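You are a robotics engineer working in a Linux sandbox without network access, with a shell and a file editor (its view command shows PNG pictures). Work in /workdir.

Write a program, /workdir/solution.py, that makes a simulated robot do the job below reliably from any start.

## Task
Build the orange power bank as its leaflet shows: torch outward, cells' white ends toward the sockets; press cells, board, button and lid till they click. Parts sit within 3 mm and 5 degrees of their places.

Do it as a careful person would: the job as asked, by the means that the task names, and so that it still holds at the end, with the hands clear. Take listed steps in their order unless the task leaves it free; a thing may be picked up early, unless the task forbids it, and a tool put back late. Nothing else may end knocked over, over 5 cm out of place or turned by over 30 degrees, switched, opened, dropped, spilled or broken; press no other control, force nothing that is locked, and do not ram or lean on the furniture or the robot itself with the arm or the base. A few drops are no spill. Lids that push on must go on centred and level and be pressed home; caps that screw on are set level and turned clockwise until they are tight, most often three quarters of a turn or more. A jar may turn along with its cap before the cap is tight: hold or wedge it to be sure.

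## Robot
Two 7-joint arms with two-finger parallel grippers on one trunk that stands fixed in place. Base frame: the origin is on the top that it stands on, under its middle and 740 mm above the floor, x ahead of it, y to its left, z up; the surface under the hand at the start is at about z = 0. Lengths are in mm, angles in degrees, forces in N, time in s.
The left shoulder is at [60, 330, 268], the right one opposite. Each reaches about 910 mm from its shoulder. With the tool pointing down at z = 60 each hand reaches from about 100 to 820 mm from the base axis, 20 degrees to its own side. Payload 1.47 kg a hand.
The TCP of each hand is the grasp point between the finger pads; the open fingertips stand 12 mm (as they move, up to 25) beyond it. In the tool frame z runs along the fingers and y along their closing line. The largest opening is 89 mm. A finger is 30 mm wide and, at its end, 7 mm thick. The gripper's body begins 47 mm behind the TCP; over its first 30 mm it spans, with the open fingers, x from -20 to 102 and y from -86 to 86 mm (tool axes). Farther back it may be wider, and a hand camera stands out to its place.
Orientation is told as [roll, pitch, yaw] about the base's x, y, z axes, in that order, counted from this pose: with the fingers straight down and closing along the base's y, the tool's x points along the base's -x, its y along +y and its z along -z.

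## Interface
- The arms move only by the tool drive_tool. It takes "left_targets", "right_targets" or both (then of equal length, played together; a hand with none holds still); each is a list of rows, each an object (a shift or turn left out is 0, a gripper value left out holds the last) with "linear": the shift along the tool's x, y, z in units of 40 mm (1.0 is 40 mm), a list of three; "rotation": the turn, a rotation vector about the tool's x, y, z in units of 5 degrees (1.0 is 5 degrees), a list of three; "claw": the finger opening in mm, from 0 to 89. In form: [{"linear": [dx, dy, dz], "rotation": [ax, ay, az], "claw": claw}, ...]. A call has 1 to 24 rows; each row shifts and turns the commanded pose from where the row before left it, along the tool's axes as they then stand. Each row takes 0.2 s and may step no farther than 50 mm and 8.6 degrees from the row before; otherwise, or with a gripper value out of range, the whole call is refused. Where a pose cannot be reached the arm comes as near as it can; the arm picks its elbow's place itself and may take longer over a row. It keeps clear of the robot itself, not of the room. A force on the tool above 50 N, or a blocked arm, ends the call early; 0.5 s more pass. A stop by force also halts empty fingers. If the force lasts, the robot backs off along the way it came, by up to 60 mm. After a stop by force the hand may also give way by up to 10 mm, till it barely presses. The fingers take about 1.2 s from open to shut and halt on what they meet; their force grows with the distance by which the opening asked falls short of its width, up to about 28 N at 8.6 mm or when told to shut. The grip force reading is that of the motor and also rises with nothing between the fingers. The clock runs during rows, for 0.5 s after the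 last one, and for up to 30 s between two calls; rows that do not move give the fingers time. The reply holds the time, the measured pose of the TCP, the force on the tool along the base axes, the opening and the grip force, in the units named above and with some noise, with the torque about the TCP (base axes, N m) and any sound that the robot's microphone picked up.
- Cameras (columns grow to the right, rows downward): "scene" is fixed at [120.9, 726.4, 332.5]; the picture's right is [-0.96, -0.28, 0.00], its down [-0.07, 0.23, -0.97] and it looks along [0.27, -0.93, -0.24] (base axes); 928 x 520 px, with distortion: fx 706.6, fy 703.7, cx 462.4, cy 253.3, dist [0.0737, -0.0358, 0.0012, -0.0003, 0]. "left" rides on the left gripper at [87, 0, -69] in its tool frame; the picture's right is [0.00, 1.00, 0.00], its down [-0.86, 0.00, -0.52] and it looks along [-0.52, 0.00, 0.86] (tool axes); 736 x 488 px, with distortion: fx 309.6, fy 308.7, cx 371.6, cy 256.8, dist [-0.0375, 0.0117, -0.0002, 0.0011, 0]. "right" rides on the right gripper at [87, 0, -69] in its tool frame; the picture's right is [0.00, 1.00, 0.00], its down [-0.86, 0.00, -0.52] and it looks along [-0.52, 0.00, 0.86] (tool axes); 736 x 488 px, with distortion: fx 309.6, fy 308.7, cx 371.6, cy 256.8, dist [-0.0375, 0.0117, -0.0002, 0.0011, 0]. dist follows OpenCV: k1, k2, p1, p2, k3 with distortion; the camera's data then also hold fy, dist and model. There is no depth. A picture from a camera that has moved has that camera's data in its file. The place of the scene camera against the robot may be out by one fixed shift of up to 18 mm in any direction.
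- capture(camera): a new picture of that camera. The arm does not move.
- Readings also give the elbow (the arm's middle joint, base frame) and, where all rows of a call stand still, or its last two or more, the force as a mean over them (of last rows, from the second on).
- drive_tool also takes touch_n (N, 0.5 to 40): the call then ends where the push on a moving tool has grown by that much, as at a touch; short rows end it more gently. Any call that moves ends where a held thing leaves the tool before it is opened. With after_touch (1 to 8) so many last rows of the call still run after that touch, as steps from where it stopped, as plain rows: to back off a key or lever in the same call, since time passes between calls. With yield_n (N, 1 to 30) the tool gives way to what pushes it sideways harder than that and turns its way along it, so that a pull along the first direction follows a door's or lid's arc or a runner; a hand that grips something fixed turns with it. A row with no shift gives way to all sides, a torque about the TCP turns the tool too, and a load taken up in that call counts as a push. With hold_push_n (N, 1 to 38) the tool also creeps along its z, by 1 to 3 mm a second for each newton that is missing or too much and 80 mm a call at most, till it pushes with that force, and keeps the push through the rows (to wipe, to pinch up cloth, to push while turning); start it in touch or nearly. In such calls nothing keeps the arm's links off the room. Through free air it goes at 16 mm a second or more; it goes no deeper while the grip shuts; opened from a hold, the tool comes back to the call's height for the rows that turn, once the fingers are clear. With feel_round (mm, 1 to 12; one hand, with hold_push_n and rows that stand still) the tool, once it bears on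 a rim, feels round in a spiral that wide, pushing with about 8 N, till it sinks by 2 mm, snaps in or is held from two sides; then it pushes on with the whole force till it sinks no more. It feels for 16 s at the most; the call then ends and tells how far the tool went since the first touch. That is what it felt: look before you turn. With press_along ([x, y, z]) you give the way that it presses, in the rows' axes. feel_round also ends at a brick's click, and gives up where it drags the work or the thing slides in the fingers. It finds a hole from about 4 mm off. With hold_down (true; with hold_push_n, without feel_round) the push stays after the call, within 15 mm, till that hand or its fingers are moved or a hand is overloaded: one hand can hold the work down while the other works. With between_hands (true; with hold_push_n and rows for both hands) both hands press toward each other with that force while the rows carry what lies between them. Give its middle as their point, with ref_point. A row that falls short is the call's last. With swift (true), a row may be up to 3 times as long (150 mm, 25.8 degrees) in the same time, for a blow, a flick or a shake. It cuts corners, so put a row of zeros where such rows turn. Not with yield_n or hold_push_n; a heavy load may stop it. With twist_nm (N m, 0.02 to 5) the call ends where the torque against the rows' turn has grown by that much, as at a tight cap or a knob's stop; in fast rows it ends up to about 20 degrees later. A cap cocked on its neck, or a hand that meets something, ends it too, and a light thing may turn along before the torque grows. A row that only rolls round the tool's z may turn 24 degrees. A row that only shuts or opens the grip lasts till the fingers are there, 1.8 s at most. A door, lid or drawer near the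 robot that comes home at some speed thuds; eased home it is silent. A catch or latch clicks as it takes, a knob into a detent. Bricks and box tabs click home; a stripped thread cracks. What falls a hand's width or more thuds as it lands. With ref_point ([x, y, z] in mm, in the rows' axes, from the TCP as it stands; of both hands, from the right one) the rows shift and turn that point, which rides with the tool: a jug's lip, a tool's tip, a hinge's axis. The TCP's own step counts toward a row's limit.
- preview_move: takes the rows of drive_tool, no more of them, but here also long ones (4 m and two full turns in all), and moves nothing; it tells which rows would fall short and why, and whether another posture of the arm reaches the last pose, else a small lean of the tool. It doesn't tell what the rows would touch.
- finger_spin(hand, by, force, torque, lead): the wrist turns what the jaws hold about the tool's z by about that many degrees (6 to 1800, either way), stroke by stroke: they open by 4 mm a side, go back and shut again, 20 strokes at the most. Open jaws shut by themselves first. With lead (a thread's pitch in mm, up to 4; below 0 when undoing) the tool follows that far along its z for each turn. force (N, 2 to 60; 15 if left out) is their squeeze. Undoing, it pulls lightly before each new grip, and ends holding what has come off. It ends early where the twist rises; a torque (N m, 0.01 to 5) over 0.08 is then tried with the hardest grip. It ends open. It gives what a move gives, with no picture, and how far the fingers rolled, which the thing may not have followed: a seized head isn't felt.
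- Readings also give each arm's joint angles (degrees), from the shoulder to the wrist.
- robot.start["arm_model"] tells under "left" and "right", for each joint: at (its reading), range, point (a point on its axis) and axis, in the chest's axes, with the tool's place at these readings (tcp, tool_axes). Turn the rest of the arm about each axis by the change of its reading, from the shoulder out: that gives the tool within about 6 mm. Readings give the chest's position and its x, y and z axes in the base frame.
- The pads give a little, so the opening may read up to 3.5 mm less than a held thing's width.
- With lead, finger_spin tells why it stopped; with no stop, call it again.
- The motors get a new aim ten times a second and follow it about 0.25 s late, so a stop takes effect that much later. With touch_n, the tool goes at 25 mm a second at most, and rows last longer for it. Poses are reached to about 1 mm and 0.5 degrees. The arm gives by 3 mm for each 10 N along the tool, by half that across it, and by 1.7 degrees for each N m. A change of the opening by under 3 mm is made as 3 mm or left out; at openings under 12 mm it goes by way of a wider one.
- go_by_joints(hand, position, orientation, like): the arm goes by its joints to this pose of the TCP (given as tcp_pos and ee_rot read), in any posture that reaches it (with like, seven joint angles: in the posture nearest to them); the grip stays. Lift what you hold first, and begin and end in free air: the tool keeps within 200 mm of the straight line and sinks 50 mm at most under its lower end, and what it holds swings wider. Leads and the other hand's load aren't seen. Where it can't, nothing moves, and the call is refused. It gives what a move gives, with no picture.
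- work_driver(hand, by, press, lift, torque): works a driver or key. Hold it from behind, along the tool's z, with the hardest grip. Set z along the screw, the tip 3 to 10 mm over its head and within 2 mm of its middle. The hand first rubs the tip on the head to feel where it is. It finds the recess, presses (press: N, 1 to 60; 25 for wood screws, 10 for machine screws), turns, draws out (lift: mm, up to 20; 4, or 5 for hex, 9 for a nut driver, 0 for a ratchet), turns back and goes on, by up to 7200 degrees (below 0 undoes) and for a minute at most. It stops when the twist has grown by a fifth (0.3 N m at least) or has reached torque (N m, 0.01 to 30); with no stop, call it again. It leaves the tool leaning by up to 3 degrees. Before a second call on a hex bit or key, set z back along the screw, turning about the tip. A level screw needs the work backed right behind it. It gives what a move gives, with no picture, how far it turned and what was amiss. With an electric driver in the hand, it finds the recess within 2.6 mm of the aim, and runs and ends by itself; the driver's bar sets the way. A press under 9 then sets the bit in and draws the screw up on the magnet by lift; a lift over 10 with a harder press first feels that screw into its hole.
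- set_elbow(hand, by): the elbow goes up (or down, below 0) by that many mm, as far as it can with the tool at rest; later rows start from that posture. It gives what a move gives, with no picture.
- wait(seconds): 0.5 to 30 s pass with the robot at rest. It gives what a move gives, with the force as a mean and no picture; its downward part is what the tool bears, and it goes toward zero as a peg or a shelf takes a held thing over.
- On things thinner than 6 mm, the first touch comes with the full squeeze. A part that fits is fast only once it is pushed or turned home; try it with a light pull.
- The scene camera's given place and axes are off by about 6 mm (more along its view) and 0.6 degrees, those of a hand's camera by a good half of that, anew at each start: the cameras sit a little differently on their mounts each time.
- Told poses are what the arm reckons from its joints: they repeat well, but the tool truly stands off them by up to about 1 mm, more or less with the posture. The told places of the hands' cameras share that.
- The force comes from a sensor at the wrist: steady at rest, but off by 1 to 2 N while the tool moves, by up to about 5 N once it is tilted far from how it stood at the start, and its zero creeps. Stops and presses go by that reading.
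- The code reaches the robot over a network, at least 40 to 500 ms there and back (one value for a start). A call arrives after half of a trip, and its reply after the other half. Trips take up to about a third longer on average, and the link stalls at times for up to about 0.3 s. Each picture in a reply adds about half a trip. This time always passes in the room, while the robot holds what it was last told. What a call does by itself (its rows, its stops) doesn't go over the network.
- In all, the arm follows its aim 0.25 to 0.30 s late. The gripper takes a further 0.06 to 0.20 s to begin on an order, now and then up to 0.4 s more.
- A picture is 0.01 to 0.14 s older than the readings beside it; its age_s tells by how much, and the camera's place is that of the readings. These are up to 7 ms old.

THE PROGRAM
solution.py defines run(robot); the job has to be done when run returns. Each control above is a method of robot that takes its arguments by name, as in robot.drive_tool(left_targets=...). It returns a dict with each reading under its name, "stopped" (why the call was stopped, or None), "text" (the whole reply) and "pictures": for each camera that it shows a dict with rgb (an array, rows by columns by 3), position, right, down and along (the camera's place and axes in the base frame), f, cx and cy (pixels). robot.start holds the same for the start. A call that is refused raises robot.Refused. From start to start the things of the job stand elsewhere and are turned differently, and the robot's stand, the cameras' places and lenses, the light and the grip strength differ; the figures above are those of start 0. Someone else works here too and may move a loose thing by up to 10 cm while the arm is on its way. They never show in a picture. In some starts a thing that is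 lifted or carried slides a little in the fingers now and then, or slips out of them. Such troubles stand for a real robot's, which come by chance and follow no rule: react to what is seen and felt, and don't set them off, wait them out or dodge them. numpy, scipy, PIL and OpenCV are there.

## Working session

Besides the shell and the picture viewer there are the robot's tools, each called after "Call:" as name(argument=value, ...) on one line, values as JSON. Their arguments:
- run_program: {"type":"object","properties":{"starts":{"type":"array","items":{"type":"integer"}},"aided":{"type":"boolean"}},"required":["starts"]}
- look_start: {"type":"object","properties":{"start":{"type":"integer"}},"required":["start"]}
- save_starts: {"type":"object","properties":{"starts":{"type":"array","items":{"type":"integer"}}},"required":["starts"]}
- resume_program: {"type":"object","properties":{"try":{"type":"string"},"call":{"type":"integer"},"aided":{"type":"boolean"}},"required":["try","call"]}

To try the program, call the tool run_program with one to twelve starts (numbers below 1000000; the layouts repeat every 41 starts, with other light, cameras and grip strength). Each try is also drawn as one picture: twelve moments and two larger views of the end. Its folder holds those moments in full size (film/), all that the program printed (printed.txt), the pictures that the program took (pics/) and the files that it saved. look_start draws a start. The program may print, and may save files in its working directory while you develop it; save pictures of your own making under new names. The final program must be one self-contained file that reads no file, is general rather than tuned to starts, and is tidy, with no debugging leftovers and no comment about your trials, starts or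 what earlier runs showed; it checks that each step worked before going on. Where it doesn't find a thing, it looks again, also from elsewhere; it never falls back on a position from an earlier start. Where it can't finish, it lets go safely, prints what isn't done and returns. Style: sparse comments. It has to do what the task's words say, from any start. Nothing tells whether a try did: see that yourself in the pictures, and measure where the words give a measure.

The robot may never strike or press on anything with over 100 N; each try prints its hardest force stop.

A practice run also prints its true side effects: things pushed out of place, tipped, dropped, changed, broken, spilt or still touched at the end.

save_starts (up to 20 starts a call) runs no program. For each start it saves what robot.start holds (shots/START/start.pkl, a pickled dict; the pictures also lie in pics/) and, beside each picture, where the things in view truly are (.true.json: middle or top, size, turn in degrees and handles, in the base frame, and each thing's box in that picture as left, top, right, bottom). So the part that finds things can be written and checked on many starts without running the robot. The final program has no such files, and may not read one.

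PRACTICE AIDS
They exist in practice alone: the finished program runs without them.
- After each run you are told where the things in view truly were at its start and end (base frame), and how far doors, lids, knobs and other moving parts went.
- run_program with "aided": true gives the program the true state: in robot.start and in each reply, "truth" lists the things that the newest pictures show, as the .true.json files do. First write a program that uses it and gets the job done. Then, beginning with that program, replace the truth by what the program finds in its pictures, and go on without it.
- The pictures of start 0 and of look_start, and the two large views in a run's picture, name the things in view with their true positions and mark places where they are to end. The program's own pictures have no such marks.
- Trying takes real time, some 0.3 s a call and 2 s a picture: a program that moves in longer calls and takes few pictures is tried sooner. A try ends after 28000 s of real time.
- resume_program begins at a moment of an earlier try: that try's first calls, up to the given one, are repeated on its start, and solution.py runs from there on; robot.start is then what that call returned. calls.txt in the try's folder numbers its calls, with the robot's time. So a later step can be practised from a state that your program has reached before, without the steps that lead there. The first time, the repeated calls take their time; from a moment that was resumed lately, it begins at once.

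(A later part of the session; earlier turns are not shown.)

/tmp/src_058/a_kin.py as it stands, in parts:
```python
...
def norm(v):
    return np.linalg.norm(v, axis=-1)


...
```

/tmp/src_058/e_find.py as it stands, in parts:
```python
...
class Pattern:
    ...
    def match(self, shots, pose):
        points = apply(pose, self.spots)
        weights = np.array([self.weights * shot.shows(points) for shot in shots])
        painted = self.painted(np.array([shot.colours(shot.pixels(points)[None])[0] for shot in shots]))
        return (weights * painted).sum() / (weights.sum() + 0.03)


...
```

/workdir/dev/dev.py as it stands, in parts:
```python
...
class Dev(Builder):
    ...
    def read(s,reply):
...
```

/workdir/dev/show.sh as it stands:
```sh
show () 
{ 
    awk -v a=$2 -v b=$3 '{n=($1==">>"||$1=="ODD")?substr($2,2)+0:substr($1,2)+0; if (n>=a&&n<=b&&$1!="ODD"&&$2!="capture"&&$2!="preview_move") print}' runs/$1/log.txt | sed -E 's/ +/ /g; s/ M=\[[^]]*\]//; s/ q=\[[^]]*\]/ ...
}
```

```bash
cd /workdir && grep -n -i -E 'force (on|above|stop)|50 N|overload' runs/070_start171/log.txt | cut -c1-400 | head
```

```text
86:#58 drive_tool left {'touch_n': 4} t=109.8 p=[87.7, -96.3, 39.7] r=[0.0, 12.2, 98.5] F=[-0.2, 0.0, 0.6] M=[0.02, 0.0, 0.01] w=2.3 g=24.6 q=[10.4, 30.4, 69.9, 142.4, -66.7, 29.4, 53.3] ["stopped in row 13 (left hand): the force on the tool changed by as much as was asked; the commanded pose now lies on the row's line, as far along as the tool got"]
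140:#99 drive_tool left {'touch_n': 4} t=169.2 p=[160.8, -89.4, 39.4] r=[-0.1, -0.1, -81.2] F=[0.1, -0.3, 0.5] M=[0.06, -0.01, -0.01] w=2.3 g=23.9 q=[11.7, 29.2, 63.2, 134.4, -42.6, 39.7, -154.2] ["stopped in row 13 (left hand): the force on the tool changed by as much as was asked; the commanded pose now lies on the row's line, as far along as the tool got"]
196:#140 drive_tool left {'touch_n': 4} t=228.3 p=[266.2, -74.6, 39.5] r=[-0.1, 0.0, -81.6] F=[0.1, -0.2, 0.6] M=[0.05, 0.03, 0.01] w=2.3 g=24.5 q=[70.5, 16.0, -7.3, 132.1, 3.9, 32.1, 158.5] ["stopped in row 13 (left hand): the force on the tool changed by as much as was asked; the commanded pose now lies on the row's line, as far along as the tool got"]
257:#183 drive_tool left {'touch_n': 3} t=299.1 p=[122.4, -82.6, 46.0] r=[-0.1, 0.1, 8.1] F=[0.2, -0.3, 0.2] M=[0.05, -0.02, 0.01] w=0.0 g=21.9 q=[49.0, 11.2, 31.4, 139.8, -11.2, 31.0, -82.3] ["stopped in row 11 (left hand): the force on the tool changed by as much as was asked; the commanded pose now lies on the row's line, as far along as the tool got"]
312:#224 drive_tool left {'touch_n': 3} t=370.3 p=[124.5, -103.7, 46.2] r=[0.1, 0.0, 8.1] F=[0.1, -0.3, 0.4] M=[0.07, 0.0, 0.02] w=0.0 g=18.4 q=[72.3, 12.8, 9.0, 135.3, -3.8, 32.2, -87.5] ["stopped in row 11 (left hand): the force on the tool changed by as much as was asked; the commanded pose now lies on the row's line, as far along as the tool got"]
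315:#226 drive_tool left {} t=373.1 p=[124.9, -104.9, 46.5] r=[0.2, 0.0, 8.2] F=[0.4, -0.1, 0.5] M=[0.1, -0.01, 0.01] w=0.0 g=17.9 q=[72.2, 13.0, 9.1, 134.9, -3.9, 32.4, -87.5] ['heard: snap', 'stopped in row 3 (left hand): the force on the tool passed its limit at 50 N (the readings are from after the stop); the commanded pose is now the measured one']
316:ODD #226 drive_tool left ['stopped in row 3 (left hand): the force on the tool passed its limit at 50 N (the readings are from after the stop); the commanded pose is now the measured one']
355:#256 drive_tool left {'touch_n': 4} t=416.7 p=[193.3, -72.5, 43.0] r=[0.1, -0.1, -172.0] F=[0.1, -0.4, 0.2] M=[0.08, 0.02, 0.01] w=17.9 g=21.0 q=[66.1, 11.0, 5.4, 138.6, -1.7, 30.4, 80.8] ["stopped in row 6 (left hand): the force on the tool changed by as much as was asked; the commanded pose now lies on the row's line, as far along as the tool got"]
367:#266 drive_tool left {'touch_n': 4} t=431.0 p=[194.4, -72.4, 38.1] r=[0.1, -0.1, -172.0] F=[0.0, -0.4, 0.4] M=[0.07, 0.0, 0.01] w=17.9 g=20.7 q=[65.8, 11.8, 5.6, 138.6, -2.1, 29.6, 81.0] ["stopped in row 9 (left hand): the force on the tool changed by as much as was asked; the commanded pose now lies on the row's line, as far along as the tool got"]
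382:#277 drive_tool left {'touch_n': 3} t=447.3 p=[193.3, -72.7, 46.6] r=[0.1, -0.1, -171.5] F=[0.4, 0.0, 1.3] M=[0.1, 0.0, 0.02] w=0.0 g=22.6 q=[65.3, 10.5, 6.2, 138.6, -2.0, 30.9, 81.6] ['heard: snap', "stopped in row 11 (left hand): the force on the tool changed by as much as was asked; the commanded pose now lies on the row's line, as far along as the tool got"]
```

```bash
cd /workdir && . dev/show.sh; W=260 show 070_start170 404 412; W=200 show 070_start171 222 228; grep -E '^>>' runs/070_start170/log.txt | grep -v -E "TRUE|paint|way |lens" | awk '/STEP 3/{exit} 1' | cut -c1-130 | head -70; cat src/a_kin.py | sed -n 130,367p
```

```text
>> #404 sight cell [-0.74 -1.21 -1.49 -0. -0.1 -0.18] 0.89 | true-fit [ 0.3 -1. 0.6] 0 tilt 0
>> #404 way cell 1.93 [np.float64(-0.27)]
#405 drive_tool left {} t=710.1 p=[141.8, 79.0, 54.0] r=[0.1, 0.2, -132.0] F=[-0.1, -0.5, 0.5] w=30.8 g=0.0
#406 drive_tool left {'touch_n': 5} t=712.7 p=[141.9, 79.4, 32.2] r=[0.1, 0.1, -132.0] F=[-0.1, -0.4, 0.2] w=30.8 g=0.1
#407 drive_tool left {} t=714.8 p=[141.9, 79.4, 32.2] r=[0.1, 0.1, -132.0] F=[-0.1, -0.3, 0.3] w=17.9 g=20.4
>> #407 shut cell [ 0.42 -0.11 -0.77 -0.1 0.2 -0.11] (17.9, 20.4, array([-0.1, -0.3, 0.3])) 
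#408 drive_tool left {} t=716.6 p=[141.8, 79.1, 50.3] r=[0.1, 0.1, -132.0] F=[-0.2, -0.2, -0.5] w=17.9 g=20.5
#409 drive_tool left {} t=717.9 p=[141.7, 79.7, 74.2] r=[0.1, 0.2, -132.0] F=[-0.1, -0.7, -0.3] w=17.9 g=20.7
#410 go_by_joints left {} t=720.0 p=[178.3, -106.3, 82.7] r=[-0.6, -0.1, -136.9] F=[-0.1, -0.1, 0.3] w=10.1 g=0.0 dq=2.8 ['stopped (left hand): the held thing left the tool; the commanded pose is now the measured one']
>> #410 again the cell slipped out of the fingers
#411 wait None {'seconds': 1.5} ['heard: thud, thud']
#412 go_by_joints left {} t=728.1 p=[210.2, -167.0, 118.5] r=[0.3, 28.0, 0.2] F=[0.0, -0.2, 0.5] w=10.1 g=0.1 dq=1.3
#222 drive_tool left {} t=365.9 p=[124.8, -103.9, 66.4] r=[0.2, 0.0, 8.1] F=[0.0, -0.6, 0.1] w=0.0 g=18.2
#223 drive_tool left {'touch_n': 3} t=367.3 p=[124.5, -104.0, 56.3] r=[0.1, 0.0, 8.1] F=[0.0, -0.3, -0.1] w=0.0 g=17.6
#224 drive_tool left {'touch_n': 3} t=370.3 p=[124.5, -103.7, 46.2] r=[0.1, 0.0, 8.1] F=[0.1, -0.3, 0.4] w=0.0 g=18.4 ["stopped in row 11 (left hand): the force on the tool changed by as much as was a
>> #224 touch cell [ 0.72 -0.32 -0.42 -0.1 0. -0.08] [ 0.1 -0.3 0.4] 
#225 drive_tool left {} t=371.7 p=[124.6, -104.4, 46.0] r=[0.0, 0.0, 8.0] F=[-1.5, -0.5, 3.8] w=0.0 g=21.9
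#226 drive_tool left {} t=373.1 p=[124.9, -104.9, 46.5] r=[0.2, 0.0, 8.2] F=[0.4, -0.1, 0.5] w=0.0 g=17.9 ['heard: snap', 'stopped in row 3 (left hand): the force on the tool passed its limit at 50 N 
>> #226 pressed cell [ 0.49 -1.57 -0.72 -0.2 0. -0.18] (array([ 0.4, -0.1, 0.5]), True) 
#227 drive_tool left {} t=374.3 p=[124.9, -103.4, 51.3] r=[-0.3, -0.1, 8.1] F=[-0.1, -0.4, -0.3] w=0.0 g=17.9
#228 drive_tool left {} t=375.7 p=[124.9, -102.8, 87.2] r=[-0.4, -0.1, 8.1] F=[-0.2, -0.3, -0.5] w=0.0 g=18.7
>> #228 ==== STEP 5 cell real 443s
>> #228 plan cell left cost 45 price 0 [ 203.57 -175.46] lift 1.5
>> #15 calibrated left 0.97 [-2.79  0.5   3.79  0.12 -0.15 -0.01]
>> #25 stock 3 1 {}
>> #25 plan torch plate left cost 54 price 0 [ 252.13 -306.71] lift 0.0
>> #38 sight torch plate [-0.7  -0.07 -0.5  -0.   -0.84 -4.29] 0.92 | true-fit [-0.2  0.   0.5] -0 tilt 0
>> #41 shut torch plate [-0.18  0.15 -0.31  0.1  -0.   -0.08] (2.5, 24.7, array([ 0.1, -0.1,  0.4])) 
>> #44 again the torch plate slipped out of the fingers
>> #62 stock 5 1 {}
>> #62 plan relay left cost 47 price 0 [ 278.32 -225.88] lift 0.0
>> #75 sight prone torch plate [-0.2   0.49 -0.24 -0.05 -0.02 -0.11] 0.92 | true-fit [ 0.2 -0.9  0.3] 63 tilt 90
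>> #75 plan relay left cost 35 price 0 [ 278.82 -226.03] lift 0.0
>> #87 sight prone torch plate [-0.17  0.08  0.21  0.37 -0.12  0.08] 0.98 | true-fit [ 0.4 -0.9  0.1] -117 tilt 90
>> #90 table prone torch plate [-0.02  0.03  2.92  0.1  -0.   -0.08] [-0.1 -0.3  0.5] 
>> #92 shut prone torch plate [ 0.05  0.11  2.62  0.1  -0.   -0.08] (21.3, 22.3, array([-0.1, -0.5,  1. ])) 
>> #95 again the torch plate slipped out of the fingers
>> #114 stock 5 1 {}
>> #114 plan relay left cost 43 price 0 [ 259.04 -175.06] lift 0.0
>> #127 sight prone torch plate [ 0.11  0.08 -0.18  0.39  1.32 -0.12] 0.93 | true-fit [-0.2 -0.9  0. ] -58 tilt 90
>> #127 plan relay left cost 32 price 0 [ 259.13 -175.1 ] lift 0.0
>> #139 sight prone torch plate [ 0.14 -0.    0.02  0.3  -0.38  0.02] 0.98 | true-fit [-0. -1.  0.] 122 tilt 90
>> #143 shut prone torch plate [-0.25  0.72  2.6   0.    0.    0.07] (21.3, 27.0, array([0.9, 0. , 4. ])) 
>> #150 down prone torch plate [-0.09  1.   -0.76  0.1  -0.   -0.16] -4 
>> #153 plan relay up right cost 357 price 187 [ 250. -168.] lift 0.0
>> #165 calibrated right 0.99 [-3.07 -0.64  6.65 -0.23 -0.05  0.02]
>> #185 sight prone torch plate [-1.43  0.15  0.87 -0.    0.    0.12] 1.0 | true-fit [ 0.2  0.2 -0.9] -180 tilt 90
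>> #188 table prone torch plate [-2.03  0.17  1.3  -0.18  0.1  -0.08] [1.1 0.1 0.4] 
>> #190 shut prone torch plate [-1.31  0.13  1.67 -0.16  0.1  -0.02] (40.3, 27.0, array([ 0.9, -0.5,  0.5])) 
>> #198 down prone torch plate [ 0.1  -0.11 -0.38 -0.13 -0.    0.11] -4 
>> #201 plan torch plate left cost 62 price 0 [ 249.18 -167.07] lift 0.0
>> #217 sight torch plate [-0.41 -0.1  -0.44 -0.   -0.15 -0.08] 0.95 | true-fit [ 0.5 -0.7  0.4] -1 tilt 0
>> #220 shut torch plate [-0.3   0.68  0.27  0.1   0.1  -0.04] (2.5, 24.6, array([-0.1,  0.1,  0.3])) 
>> #227 load torch plate [ 0.01  0.04  0.38 -0.65  0.   -0.01] 0.98 | true-fit [ 0.2 -0.9  0.2] -0 tilt 0
>> #227 shell  [ 0.02  0.14  0.08 -0.    0.01 -0.02] 0.97 | true-fit [-0.3 -0.6 -0.2] 0 tilt 0
>> #230 shell  [-0.05  0.31  0.07 -0.01  0.01 -0.06] 0.96 | true-fit [-0.5 -0.4 -0.2] 0 tilt 0
>> #232 down torch plate [-0.31 -0.52 -0.27 -0.2   0.1  -0.24] -1.5 
>> #234 shell  [ 0.   -0.07  0.2  -0.01  0.01  0.17] 0.96 | true-fit [ 0.5 -0.5 -0.4] 0 tilt 0
>> #234 slot torch plate -0.4 0.0
>> #241 shell  [-0.11 -0.25 -0.11 -0.    0.02 -0.05] 0.96 | true-fit [ 0.6 -0.7 -0.3] 0 tilt 0
>> #241 check torch plate [-0.2  -0.04  0.12 -0.25  0.07 -0.26] 1.0 | true-fit [-0.  -1.1  0.3] 1 tilt 0
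>> #241 ==== STEP 1 contact plate real 699s
>> #241 plan contact plate left cost 50 price 0 [ 241.32 -341.9 ] lift 0.0
>> #254 sight contact plate [ 0.36  0.2  -0.52 -0.    0.37  0.33] 0.91 | true-fit [-0.4 -0.7  0.6] -0 tilt 0
>> #257 shut contact plate [-0.31 -0.33  0.41  0.1  -0.2   0.22] (2.5, 24.2, array([-0.1,  0.2,  0.2])) 
>> #264 load contact plate [ 0.01 -0.23  0.11  0.04  0.   -0.01] 0.95 | true-fit [ 0.8 -0.5  0.7] 0 tilt 0
>> #264 shell  [ 0.12  0.07 -0.18 -0.01  0.01 -0.04] 0.97 | true-fit [ 0.7 -0.6 -0.1] 0 tilt 0
>> #267 shell  [-0.26 -0.09  0.21 -0.02  0.01  0.07] 0.96 | true-fit [ 0.5 -0.9 -0.4] 0 tilt 0
>> #269 down contact plate [ 0.11  0.14  0.21 -0.2   0.1   0.01] -1.5 
>> #271 shell  [ 0.33 -0.06 -0.21 -0.02  0.01  0.05] 0.95 | true-fit [-0.2 -0.7 -0.1] 0 tilt 0
>> #271 slot contact plate -0.1 0.2
>> #278 shell  [-1.97 -0.12  0.08 -0.01  0.01  0.02] 0.96 | true-fit [ 0.4 -0.1 -0.2] 0 tilt 0
>> #278 check contact plate [ 0.1  -0.5   0.12  0.01  0.11  0.04] 0.84 | true-fit [ 0.3 -0.6  0.4] 0 tilt 0
>> #278 ==== STEP 2 socket plate real 749s
>> #278 plan socket plate left cost 124 price 18 [ 230.71 -378.42] lift 0.0
>> #291 sight socket plate [ 0.3   0.21  0.19  0.   -1.16  0.43] 0.99 | true-fit [ 0.2 -0.2 -0.1] -1 tilt 0
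>> #294 shut socket plate [ 0.   -0.52  0.52  0.    0.1  -0.02] (2.5, 25.0, array([ 0.2, -0.2,  0. ])) 
>> #302 load socket plate [-0.03 -0.28 -0.06  0.1  -0.01  0.02] 0.96 | true-fit [-0.1 -0.1 -0.2] -0 tilt 0
>> #302 shell  [-0.3  -0.02  0.16 -0.   -0.    0.08] 0.95 | true-fit [ 0.2 -0.3 -0.4] 0 tilt 0
>> #305 shell  [ 0.23  0.32  0.1  -0.    0.   -0.06] 0.96 | true-fit [ 0.2  0.1 -0.5] 0 tilt 0
>> #307 down socket plate [ 0.67  0.81 -0.46  0.02 -0.   -0.11] -1.5 
>> #309 shell  [ 0.19  0.08  0.13 -0.    0.01  0.21] 0.97 | true-fit [ 0.3 -0.7 -0.6] 0 tilt 0
>> #309 slot socket plate 0.5 0.2
>> #316 shell  [-0.23  0.24 -0.1  -0.01 -0.01  0.01] 0.96 | true-fit [-0.1 -0.7 -0.5] -0 tilt 0
>> #316 check socket plate [-0.15  0.09  0.01 -0.   -0.45  0.96] 0.81 | true-fit [-1.  -0.2  0.2] -1 tilt 0
    (7, (87, 0, -72), (87, 0, -72), 21), (7, (40, 0, -112), (70, 0, -88), 10), (7, (-42, 0, -115), (-42, 0, -115), 24)]


def _balls():
    rows = []
    for link, a, b, radius in CAPSULES:
        count = 1 + int(np.ceil(norm(np.subtract(b, a)) / 32))
        rows += [(link, *p, radius) for p in np.linspace(a, b, count)]
    return np.array(rows)


BALLS = _balls()


def forward(hand, q):
    """Each link's rotation and origin; the last are the tool's."""
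    a = np.asarray(q, float) * SIGNS[hand]
    rots = [np.broadcast_to(np.eye(3), a.shape[:-1] + (3, 3))]
    for i in range(7):
        rots.append(rots[-1] @ turn_about(1 if i % 2 else 2, a[..., i]))
    rots[7] = rots[7] @ FLANGE
    shoulder = np.broadcast_to(SHOULDER[hand], a.shape[:-1] + (3,))
    elbow = shoulder + rots[3] @ UPPER
    wrist = elbow + rots[4] @ FORE
    return rots, [shoulder] * 4 + [elbow, wrist, wrist, wrist + rots[6] @ WRIST]


def tool_at(hand, q):
    rots, origins = forward(hand, q)
    return frame(origins[7], rots[7])


def postures(hand, T, step=2.0):
    """All joint sets that give the tool pose T, sampled along the last joint."""
    a7 = np.arange(-172, 172.1, step)
    R6 = T[:3, :3] @ FLANGE @ turn_about(2, -a7)
    reach = T[:3, 3] - R6 @ WRIST - SHOULDER[hand]
    c = (norm(reach) ** 2 - UPPER @ UPPER - FORE @ FORE) / (2 * norm(UPPER) * norm(FORE))
    ok = np.abs(c) < 1
    a7, R6, n = a7[ok], R6[ok], unit(reach[ok])
    a4 = np.degrees(np.arccos(c[ok]) + np.arctan2(UPPER[0], UPPER[2]) - np.arctan2(FORE[0], FORE[2]))
    bend = turn_about(1, a4)
    v = unit(UPPER + bend @ FORE)
    y = np.broadcast_to([0, 1.0, 0], v.shape)
    w = np.cross(v, y)
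    k = (R6[:, :, 1] * n).sum(1)
    e1 = R6[:, :, 1] - k[:, None] * n
    cos = -(bend[:, :, 2] * v).sum(1) * k / ((bend[:, :, 2] * w).sum(1) * (norm(e1) + 1e-9))
    e1 = unit(e1)
    found = []
    for side in (1, -1):
        swivel = cos[:, None] * e1 + side * np.sqrt(np.clip(1 - cos ** 2, 0, 1))[:, None] * np.cross(n, e1)
        R3 = np.stack([n, np.cross(swivel, n), swivel], 2) @ np.stack([v, y, w], 1)
        M = np.swapaxes(R3 @ bend, 1, 2) @ R6
        a5, a6 = np.degrees([np.arctan2(-M[:, 0, 1], M[:, 1, 1]), np.arctan2(-M[:, 2, 0], M[:, 2, 2])])
        for s in (1, -1):
            a1, a2, a3 = np.degrees([np.arctan2(s * R3[:, 1, 2], s * R3[:, 0, 2]), s * np.arccos(np.clip(R3[:, 2, 2], -1, 1)),
                                     np.arctan2(s * R3[:, 2, 1], -s * R3[:, 2, 0])])
            found.append(np.stack([a1, a2, a3, a4, a5, a6, a7], 1)[np.abs(cos) < 1] * SIGNS[hand])
    Q = np.vstack(found)
    return Q[((Q > LIMITS[:, 0] + 2) & (Q < LIMITS[:, 1] - 2)).all(1)]


def follow(hand, Q, T):
    """Joint sets after the least joint motion from Q to the tool pose T, and whether each got there."""
    Q = np.array(Q, float, ndmin=2)
    for _ in range(12):
        rots, origins = forward(hand, Q)
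        miss = np.c_[T[:3, 3] - origins[7],
                     200 * Rotation.from_matrix(T[:3, :3] @ np.swapaxes(rots[7], 1, 2)).as_rotvec()]
        if norm(miss).max() < 0.05:
            break
        axes = np.stack([rots[i + 1][:, :, 1 if i % 2 else 2] * SIGNS[hand][i] for i in range(7)], 1)
        levers = origins[7][:, None] - np.stack(origins[1:], 1)
        J = np.concatenate([np.cross(axes, levers), 200 * axes], 2)
        stride = miss * np.minimum(1, 50 / (norm(miss) + 1e-9))[:, None]
        Q += np.degrees(J @ np.linalg.solve(np.swapaxes(J, 1, 2) @ J + 25 * np.eye(6), stride[..., None]))[..., 0]
    return Q, (norm(miss) < 1) & ((Q > LIMITS[:, 0] + 1.5) & (Q < LIMITS[:, 1] - 1.5)).all(1)


def body(hand, Q, extra=()):
    """Centres of the arm's balls, their radii and links; extra balls (x, y, z, r) ride on the tool."""
    rots, origins = forward(hand, np.array(Q, float, ndmin=2))
    balls = BALLS * [1, 1, 1 if hand == "right" else -1, 1, 1]
    if len(extra):
        balls = np.vstack([balls, np.c_[np.full(len(extra), 7), extra]])
    links = balls[:, 0].astype(int)
    centres = np.concatenate([origins[i][:, None] + balls[links == i, 1:4] @ np.swapaxes(rots[i], 1, 2)
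                              for i in range(8)], 1)
    return centres, balls[:, 4], links


def finger_balls(opening):
    half = opening / 2
    balls = ((0, half + 22, -55, 20), (0, half + 10, -25, 17), (0, half + 4, -2, 12), (-9, half + 2, 17, 7), (9, half + 2, 17, 7))
    return [(x, s * y, z, r) for s in (-1, 1) for x, y, z, r in balls]


def gaps(a, ra, b, rb):
    square = (a ** 2).sum(-1)[..., :, None] + (b ** 2).sum(-1)[..., None, :] - 2 * a @ np.swapaxes(b, -1, -2)
    return np.sqrt(np.maximum(square, 0)) - ra[:, None] - rb


class Room:
    """The bench as the arms have to mind it, placed by the far right corner of the work mat."""

    MAST = np.array([(0, 0, z, 20 + z / 60) for z in range(120, 900, 30)] + [(0, 0, 25, 52), (0, 0, 62, 42), (0, 0, 900, 100)]
                    + [(x, y, 97, 15) for x in range(-100, 60, 26) for y in (-13, 13)], float)

    def __init__(self, corner):
        self.front, self.mat_right = corner
        self.wall = self.mat_right - 73
        self.left = self.mat_right + 690

    def clearance(self, hand, Q, other_q, extra=()):
        P, radii, links = body(hand, Q, extra)
        x, y, z = P[..., 0], P[..., 1], P[..., 2]
        leaflet = np.maximum(0.87 * (self.front + 14 - x) + 0.49 * z, z - 268)
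        neighbours = np.maximum(self.left - y, z - 70)
        room = np.minimum.reduce([y - self.wall, leaflet, self.front + 230 - x, neighbours]) - radii - 14 * (links < 7)
        arm = (links > 1) & (np.arange(len(links)) < len(BALLS))
        worst = np.minimum(room[:, links > 1].min(1), (z - radii - 12 * (links < 7))[:, arm].min(1) - 10)
        other = HANDS[hand == "left"]
        fixed, fixed_radii = self.MAST[:, :3], self.MAST[:, 3]
        if other_q is not None:
            O, other_radii, _ = body(other, other_q, finger_balls(89))
            fixed, fixed_radii = np.vstack([fixed, O[0]]), np.r_[fixed_radii, other_radii]
        moving = links > 1
        radii = radii + 7 * (links < 7) * moving
        worst = np.minimum(worst, gaps(P[:, moving], radii[moving], fixed, fixed_radii).min((1, 2)) - 2)
        near, far = links < 3, links > 4
        worst = np.minimum(worst, gaps(P[:, far], radii[far], P[:, near], radii[near]).min((1, 2)) - 3)
        near, far = (links == 3) | (links == 4), links == 7
        return np.minimum(worst, gaps(P[:, far], radii[far], P[:, near], radii[near]).min((1, 2)) + 7)


def strain(Q):
    """How awkward postures are: near limits, near singular, wrist turned over or elbow low."""
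    edge = np.minimum(Q - LIMITS[:, 0], LIMITS[:, 1] - Q)
    return (2 * np.clip(14 - edge, 0, None).sum(-1) + 2 * np.clip(30 - np.abs(Q[..., 5]), 0, None)
            + 2 * np.clip(45 - Q[..., 3], 0, None) + 0.25 * np.abs(Q[..., 4]) + 0.05 * np.abs(Q[..., 2])
            + 0.5 * np.clip(np.abs(Q[..., 1]) - 60, 0, None))


def choose_posture(room, hand, poses, other_q, extra=(), near=None, step=2.0):
    """Best (cost, joint sets) for a chain of poses, the later ones reached by straight rows."""
    Q = postures(hand, poses[0], step)
    if not len(Q):
        return np.inf, None
    chain, cost, alive = [], np.zeros(len(Q)), np.ones(len(Q), bool)
    if near is not None:
        cost += 0.12 * norm((Q - near) * JOINT_WEIGHT)
    for T in poses:
        if chain:
            Q, alive = follow(hand, Q, T)
        gap = room.clearance(hand, Q, other_q, extra)
        cost = cost + (strain(Q) + 0.06 * np.clip(45 - gap, 0, None) ** 2) / len(poses)
        alive &= (gap > 5) & (Q[:, 3] > 39)
        if not alive.any():
            return np.inf, None
        chain, cost, Q = [c[alive] for c in chain + [Q]], cost[alive], Q[alive]
    best = np.argmin(cost)
    return cost[best], [c[best] for c in chain]


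def lowest(hand, Q, extra):
    centres, radii, links = body(hand, Q, extra)
    return (centres[..., 2] - radii)[:, links == 7].min(1)


def find_way(room, hand, start, goal, other_q, extra, rng, barred=()):
    """Joint sets from start to goal, with clear joint-straight stretches between them."""
    ends = np.array([start, goal])
    end_gap = room.clearance(hand, ends, other_q, extra)
    floor = min(34, lowest(hand, ends, extra).min() - 3)

    def price(i, j):
        a, b = nodes[i], nodes[j]
        if any(norm(a - p) < 3 and norm(b - q) < 3 for p, q in barred):
            return np.inf
        Q = np.linspace(a, b, 3 + int(norm((b - a) * JOINT_WEIGHT) / 2))
        if lowest(hand, Q, extra).min() < floor:
            return np.inf
        away = norm((Q[:, None] - ends) * JOINT_WEIGHT)
        need = np.minimum(16, (end_gap - 2 + 0.25 * away).min(1))
        if (room.clearance(hand, Q, other_q, extra) < need).any():
            return np.inf
        return length[i, j] + 150 * max(0, forward(hand, Q)[0][7][:, 2, 2].max() + 0.9)

    nodes = list(ends)
    for spread in (0, 25, 45, 70, 100):
        if spread:
            for q in ends:
                for dz in (0.5 * spread, 2 * spread, 4 * spread):
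                    lifted, ok = follow(hand, q, raised(tool_at(hand, q), dz))
                    nodes += list(lifted[ok])
            mix = rng.uniform(0, 1, (1500, 7)) * 0.4 + rng.uniform(-0.1, 0.7, (1500, 1))
            Q = np.clip(start + mix * (goal - start) + rng.normal(0, spread * 0.5, (1500, 7)), LIMITS[:, 0] + 4, LIMITS[:, 1] - 4)
            rots, origins = forward(hand, Q)
            ok = (origins[7][:, 2] > 100) & (origins[7][:, 2] < 750) & (origins[7][:, 0] > -420)
            Q = Q[ok][np.argsort(rots[7][ok, 2, 2] + rng.uniform(0, spread / 100, ok.sum()))][:300]
            nodes += list(Q[room.clearance(hand, Q, other_q, extra) > 25][:70])
        N = np.array(nodes)
        length = norm((N[:, None] - N) * JOINT_WEIGHT) + 12
        done, heap, checks = {}, [(0.0, 0.0, 0, None, True)], 0
        while heap and 1 not in done and checks < 1500:
            _, cost, i, parent, checked = heapq.heappop(heap)
            if i in done:
                continue
            if not checked:
                checks += 1
                cost += price(parent, i) - length[parent, i]
                if np.isfinite(cost):
                    heapq.heappush(heap, (cost + 1.5 * length[i, 1] * (i != 1), cost, i, parent, True))
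                continue
            done[i] = parent
            for j in range(len(N)):
                if j not in done:
                    total = cost + length[i, j]
                    heapq.heappush(heap, (total + 1.5 * length[j, 1] * (j != 1), total, j, i, False))
        if 1 in done:
            way, i = [], 1
            while i is not None:
                way.append(N[i])
                i = done[i]
            return way[::-1]
    return None


def in_stretches(hand, a, b):
    """Splits a joint-straight move until the tool keeps near a straight line, and tilts little, in each piece."""
    rots, origins = forward(hand, np.linspace(a, b, 13))
    path, axes = origins[7], rots[7][:, :, 2]
    stray = norm(path - np.linspace(path[0], path[-1], 13)).max()
    if stray < 120 and path[:, 2].min() > min(path[0, 2], path[-1, 2]) - 25 and (axes @ axes[0]).min() > 0.8:
        return [b]
    return in_stretches(hand, a, (a + b) / 2) + in_stretches(hand, (a + b) / 2, b)
```

View /workdir/runs/070_start170/film.png

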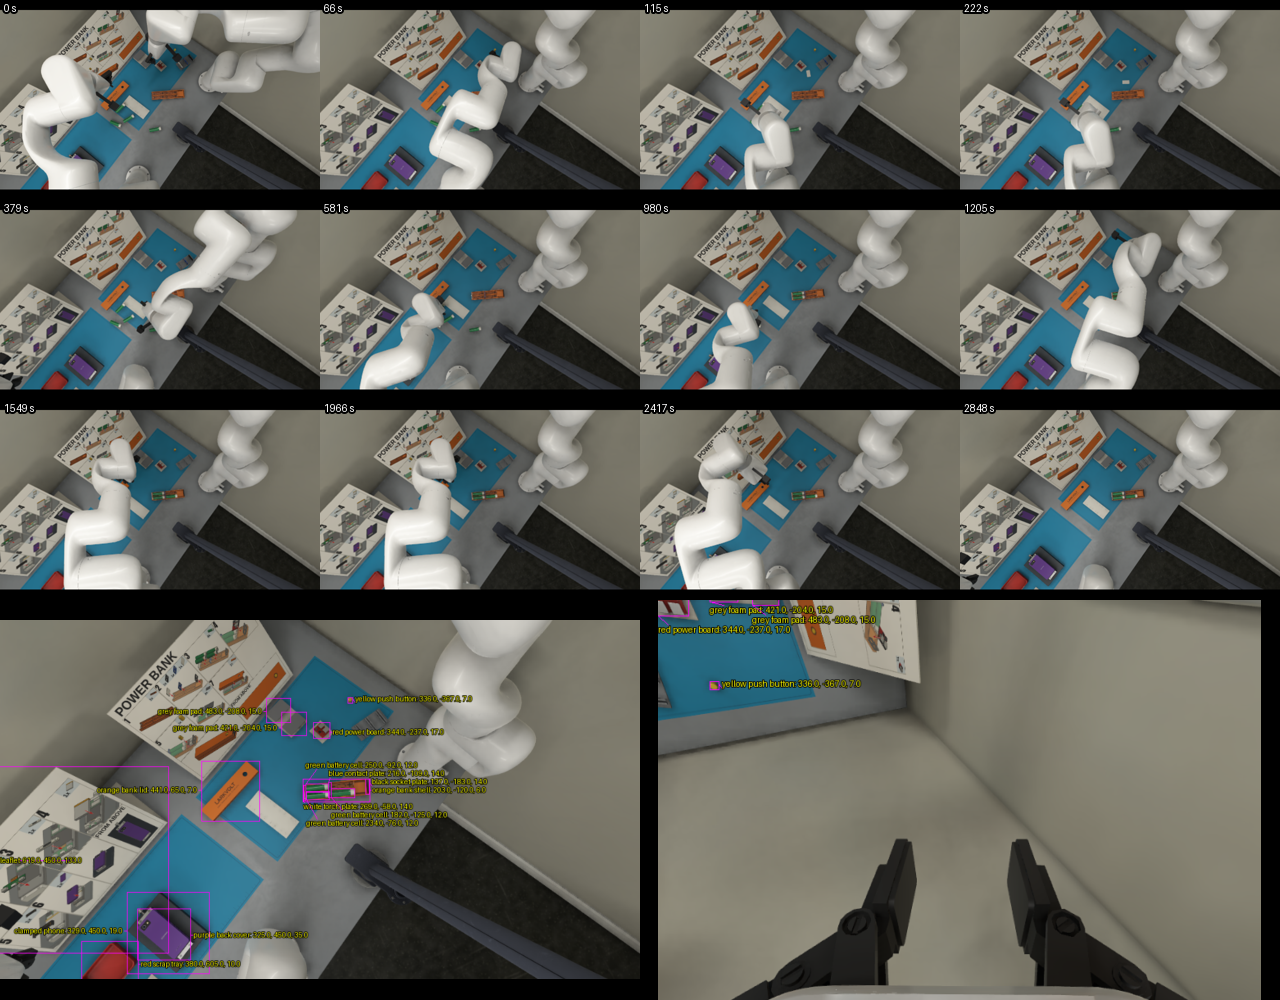

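```bash
cd /workdir && cat > dev/slips.py <<'E'
exec(open('/workdir/dev/lib.py').read())
import re,collections
tot=collections.Counter(); runs=0
for d in sorted(glob.glob('/workdir/runs/0*')):
    try: L=open(d+'/log.txt').read().split('\n')
    except Exception: continue
    if int(d.split('/')[-1][:3])<30: continue
    runs+=1; shut=None; last=None
    for i,l in enumerate(L):
        m=re.match(r'>> #(\d+) shut (.*?) \[',l)
        if m: shut=(m[2],int(m[1]),last); tot[m[2]]+=1; path=0
        m=re.match(r'#(\d+) (\w+) \w+ .* t=([\d.]+) p=(\[[^]]*\])',l)
        if m:
            prev=last; last=(m[2],float(m[3]),np.array(eval(m[4])))
            if shut and prev: path+=norm(last[2]-prev[2])
        m=re.match(r'>> #(\d+) again the (.*) slipped',l)
        if m and shut and not any('DROP' in x for x in L[i-3:i]):
            nxt=[x for x in L[i:] if re.match(r'>> #\d+ plan (%s|relay)'%m[2],x)]
            print(d.split('/')[-1],m[2],'calls',int(m[1])-shut[1],'dt %.1f'%(last[1]-shut[2][1]),'path %.0f'%path,last[0],prev[2].round(),last[2].round(),'|',re.findall(r'\[.*\]',nxt[0]) if nxt else None)
print(runs,tot)
E
python3 dev/slips.py | cut -c1-170
```

```text
038_start10 torch plate calls 4 dt 7.1 path 1401 go_by_joints [ 517. -270.  667.] [ 186. -167.   82.] | ['[ 166.98 -250.48]']
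038_start16 cell calls 2 dt 2.8 path 42 drive_tool [ 270. -237.   49.] [ 270. -237.   74.] | ['[ 270.86 -237.2 ]']
038_start16 lid calls 2 dt 3.2 path 42 drive_tool [ 314. -617.   46.] [ 314. -617.   71.] | None
038_start8 socket plate calls 6 dt 10.9 path 739 go_by_joints [ 505. -189.   90.] [383. -24. 105.] | ['[ 187.02 -433.67]']
043_start10 torch plate calls 3 dt 5.4 path 86 go_by_joints [ 174. -248.   82.] [ 178. -204.   79.] | ['[ 171.09 -185.77]']
043_start16 socket plate calls 1 dt 1.8 path 17 drive_tool [ 148. -501.   41.] [ 148. -501.   58.] | ['[ 143.52 -501.71]']
044_start3 torch plate calls 3 dt 6.2 path 63 go_by_joints [ 213. -504.   83.] [ 207. -484.   80.] | ['[ 239.31 -479.1 ]']
046_start3 contact plate calls 3 dt 5.2 path 127 go_by_joints [ 448. -495.   70.] [ 435. -578.   83.] | ['[ 456.11 -618.94]']
047_start6 pad calls 1 dt 1.6 path 18 drive_tool [ 421. -204.   34.] [ 421. -204.   52.] | ['[ 420.84 -203.86]']
048_start44 torch plate calls 3 dt 6.9 path 117 go_by_joints [ 213. -505.   82.] [ 175. -440.   80.] | ['[ 466.42 -586.22]']
048_start55 torch plate calls 2 dt 2.6 path 28 drive_tool [ 276. -258.   57.] [ 275. -258.   66.] | ['[ 275.6  -256.93]']
048_start55 cell calls 3 dt 4.9 path 221 go_by_joints [122.  40.  74.] [251. -85.  82.] | ['[249.47 -78.17]']
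049_start44 socket plate calls 25 dt 62.2 path 586 go_by_joints [ 304. -309.   81.] [ 317. -338.  230.] | ['[ 293.18 -321.84]']
049_start6 pad calls 1 dt 1.6 path 17 drive_tool [ 483. -209.   34.] [ 483. -209.   51.] | ['[ 482.73 -209.01]']
049_start6 pad calls 1 dt 1.5 path 16 drive_tool [ 483. -209.   35.] [ 483. -209.   50.] | ['[ 482.79 -208.54]']
050_start3 cell calls 3 dt 4.5 path 89 go_by_joints [ 433. -458.   74.] [ 452. -498.   91.] | ['[128.54 -43.53]']
050_start44 socket plate calls 3 dt 4.3 path 112 go_by_joints [ 201. -581.   82.] [ 251. -533.   82.] | ['[ 214.3  -542.31]']
050_start44 socket plate calls 5 dt 8.9 path 331 go_by_joints [ 411. -455.  155.] [ 400. -422.  136.] | []
050_start44 socket plate calls 8 dt 13.9 path 450 go_by_joints [ 399. -296.   95.] [ 313. -314.   71.] | ['[ 332.17 -328.24]']
050_start44 cell calls 1 dt 1.9 path 18 drive_tool [ 132. -156.   31.] [ 133. -156.   50.] | ['[276.14 -89.64]']
053_start87 pad calls 3 dt 5.5 path 326 go_by_joints [ 317. -684.   76.] [ 270. -404.   97.] | []
053_start87 pad calls 9 dt 14.1 path 117 drive_tool [ 250. -440.   35.] [ 251. -440.   24.] | ['[ 250.16 -439.6 ]']
053_start91 contact plate calls 9 dt 10.4 path 246 drive_tool [ 156. -135.   81.] [ 156. -135.   56.] | None
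053_start91 lid calls 2 dt 3.0 path 42 drive_tool [ 388. -119.   44.] [ 388. -119.   68.] | ['[ 386.56 -116.89]']
054_start83 socket plate calls 3 dt 4.7 path 42 go_by_joints [ 220. -413.   82.] [ 220. -413.   82.] | ['[ 197.82 -430.11]']
054_start83 board calls 3 dt 4.5 path 42 go_by_joints [ 321. -344.   83.] [ 321. -344.   83.] | []
056_start124 cell calls 2 dt 2.3 path 20 drive_tool [164.  18.  50.] [164.  18.  52.] | ['[164.95  17.11]']
056_start124 cell calls 3 dt 4.8 path 166 go_by_joints [165.  18.  75.] [ 195. -100.   91.] | ['[171.19 -97.7 ]']
056_start126 torch plate calls 1 dt 1.5 path 18 drive_tool [ 214. -505.   41.] [ 213. -506.   59.] | ['[ 219.57 -505.29]']
056_start126 cell calls 1 dt 1.6 path 19 drive_tool [277. -87.  31.] [277. -88.  50.] | ['[276.6  -88.62]']
056_start126 cell calls 3 dt 5.2 path 161 go_by_joints [ 435. -458.   75.] [ 447. -341.   85.] | []
056_start97 lid calls 3 dt 5.1 path 184 go_by_joints [404. -40.  67.] [ 289. -125.   74.] | ['[ 329.38 -107.21]']
056_start99 contact plate calls 3 dt 6.0 path 258 go_by_joints [ 173. -477.   82.] [ 375. -398.   81.] | ['[ 375.15 -394.86]']
056_start99 cell calls 3 dt 3.9 path 43 go_by_joints [329. -38.  74.] [329. -38.  74.] | ['[329.02 -41.72]']
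057_start125 lid calls 3 dt 5.0 path 390 go_by_joints [452. 148.  68.] [ 270. -144.  122.] | ['[335.27 -88.59]']
057_start128 contact plate calls 3 dt 7.5 path 236 go_by_joints [ 246. -574.   81.] [ 292. -386.   81.] | ['[ 292.88 -386.06]']
057_start128 cell calls 3 dt 4.7 path 138 go_by_joints [ 141. -571.   74.] [ 227. -530.   76.] | ['[ 455.83 -259.45]']
057_start128 pad calls 3 dt 5.2 path 196 go_by_joints [ 379. -682.   75.] [ 380. -529.   96.] | ['[ 317.61 -685.03]']
057_start129 contact plate calls 3 dt 5.0 path 269 go_by_joints [ 242. -343.   81.] [ 219. -117.   81.] | ['[ 273.57 -185.82]']
057_start129 contact plate calls 10 dt 12.1 path 255 drive_tool [ 234. -150.   51.] [ 234. -150.   43.] | ['[ 260.02 -171.63]']
059_start137 torch plate calls 1 dt 1.8 path 18 drive_tool [ 275. -257.   39.] [ 276. -257.   57.] | ['[ 276.94 -255.43]']
059_start137 cell calls 3 dt 6.2 path 87 go_by_joints [443. -26.  74.] [401. -38.  71.] | ['[409.83 -35.63]']
059_start137 cell calls 3 dt 4.8 path 199 go_by_joints [121.  40.  74.] [232. -70.  87.] | ['[245.32 -87.49]']
059_start142 contact plate calls 3 dt 4.6 path 76 go_by_joints [ 255. -293.   82.] [ 234. -266.   84.] | ['[ 204.26 -246.67]']
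059_start142 contact plate calls 9 dt 12.9 path 566 drive_tool [ 227. -170.   43.] [ 227. -170.   34.] | ['[ 224.23 -136.54]']
059_start142 socket plate calls 9 dt 12.1 path 442 drive_tool [143. -18.  80.] [143. -18.  55.] | None
059_start165 cell calls 3 dt 3.5 path 42 go_by_joints [ 278. -262.   74.] [ 278. -262.   74.] | ['[ 278.49 -261.37]']
059_start166 cell calls 3 dt 4.8 path 282 go_by_joints [156.  91.  74.] [ 165. -149.   82.] | ['[ 158.   -142.97]']
059_start166 button calls 3 dt 4.1 path 137 go_by_joints [ 378. -277.   73.] [ 287. -263.   95.] | ['[ 357.99 -277.13]']
059_start168 socket plate calls 1 dt 1.8 path 18 drive_tool [ 201. -275.   40.] [ 202. -275.   58.] | ['[ 195.51 -278.93]']
059_start168 cell calls 2 dt 2.7 path 42 drive_tool [169. 102.  50.] [169. 103.  74.] | ['[169.08 106.9 ]']
059_start168 lid calls 2 dt 2.8 path 42 drive_tool [454.  23.  43.] [454.  24.  68.] | ['[461.49  21.44]']
061_start98 lid calls 610 dt 1452.4 path 39469 go_by_joints [ 508. -246.  255.] [ 435. -251.  144.] | ['[ 380.66 -293.41]']
061_start98 lid calls 3 dt 3.2 path 42 go_by_joints [ 381. -222.   71.] [ 380. -222.   72.] | ['[ 381.71 -290.46]']
061_start98 lid calls 94 dt 243.4 path 5096 go_by_joints [ 399. -446.  169.] [ 370. -364.   98.] | ['[ 370.72 -381.7 ]']
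062_start125 lid calls 3 dt 4.9 path 297 go_by_joints [452. 148.  68.] [363. -85. 118.] | ['[372.79 -70.89]']
064_start137 lid calls 1 dt 1.8 path 19 drive_tool [ 231. -117.   30.] [ 231. -117.   49.] | ['[ 230.09 -113.14]']
064_start137 lid calls 10 dt 11.1 path 358 go_by_joints [ 303. -106.   79.] [ 385. -103.   81.] | ['[389.19 -95.43]']
070_start170 torch plate calls 3 dt 5.1 path 183 go_by_joints [ 252. -306.   82.] [ 282. -169.   92.] | ['[ 278.32 -225.88]']
070_start170 torch plate calls 3 dt 6.0 path 107 go_by_joints [ 279. -226.   66.] [ 250. -168.   70.] | ['[ 259.04 -175.06]']
070_start170 cell calls 3 dt 5.2 path 232 go_by_joints [142.  80.  74.] [ 178. -106.   83.] | ['[337.73 175.58]']
070_start172 pad calls 3 dt 6.0 path 592 go_by_joints [ 389. -487.   77.] [363.  62.  80.] | ['[413.47  -3.99]']
070_start177 board calls 1 dt 1.7 path 18 drive_tool [ 330. -304.   40.] [ 330. -304.   58.] | ['[ 337.6  -301.73]']
070_start177 board calls 3 dt 3.3 path 43 go_by_joints [ 337. -301.   83.] [ 337. -301.   83.] | ['[ 340.26 -274.36]']
070_start178 cell calls 3 dt 6.8 path 79 go_by_joints [442. -26.  74.] [406. -37.  71.] | ['[413.14 -31.76]']
153 Counter({'cell': 456, 'pad': 224, 'lid': 149, 'torch plate': 147, 'board': 146, 'button': 141, 'contact plate': 135, 'socket plate': 132, 'shell': 66, 'lying torch pl
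```

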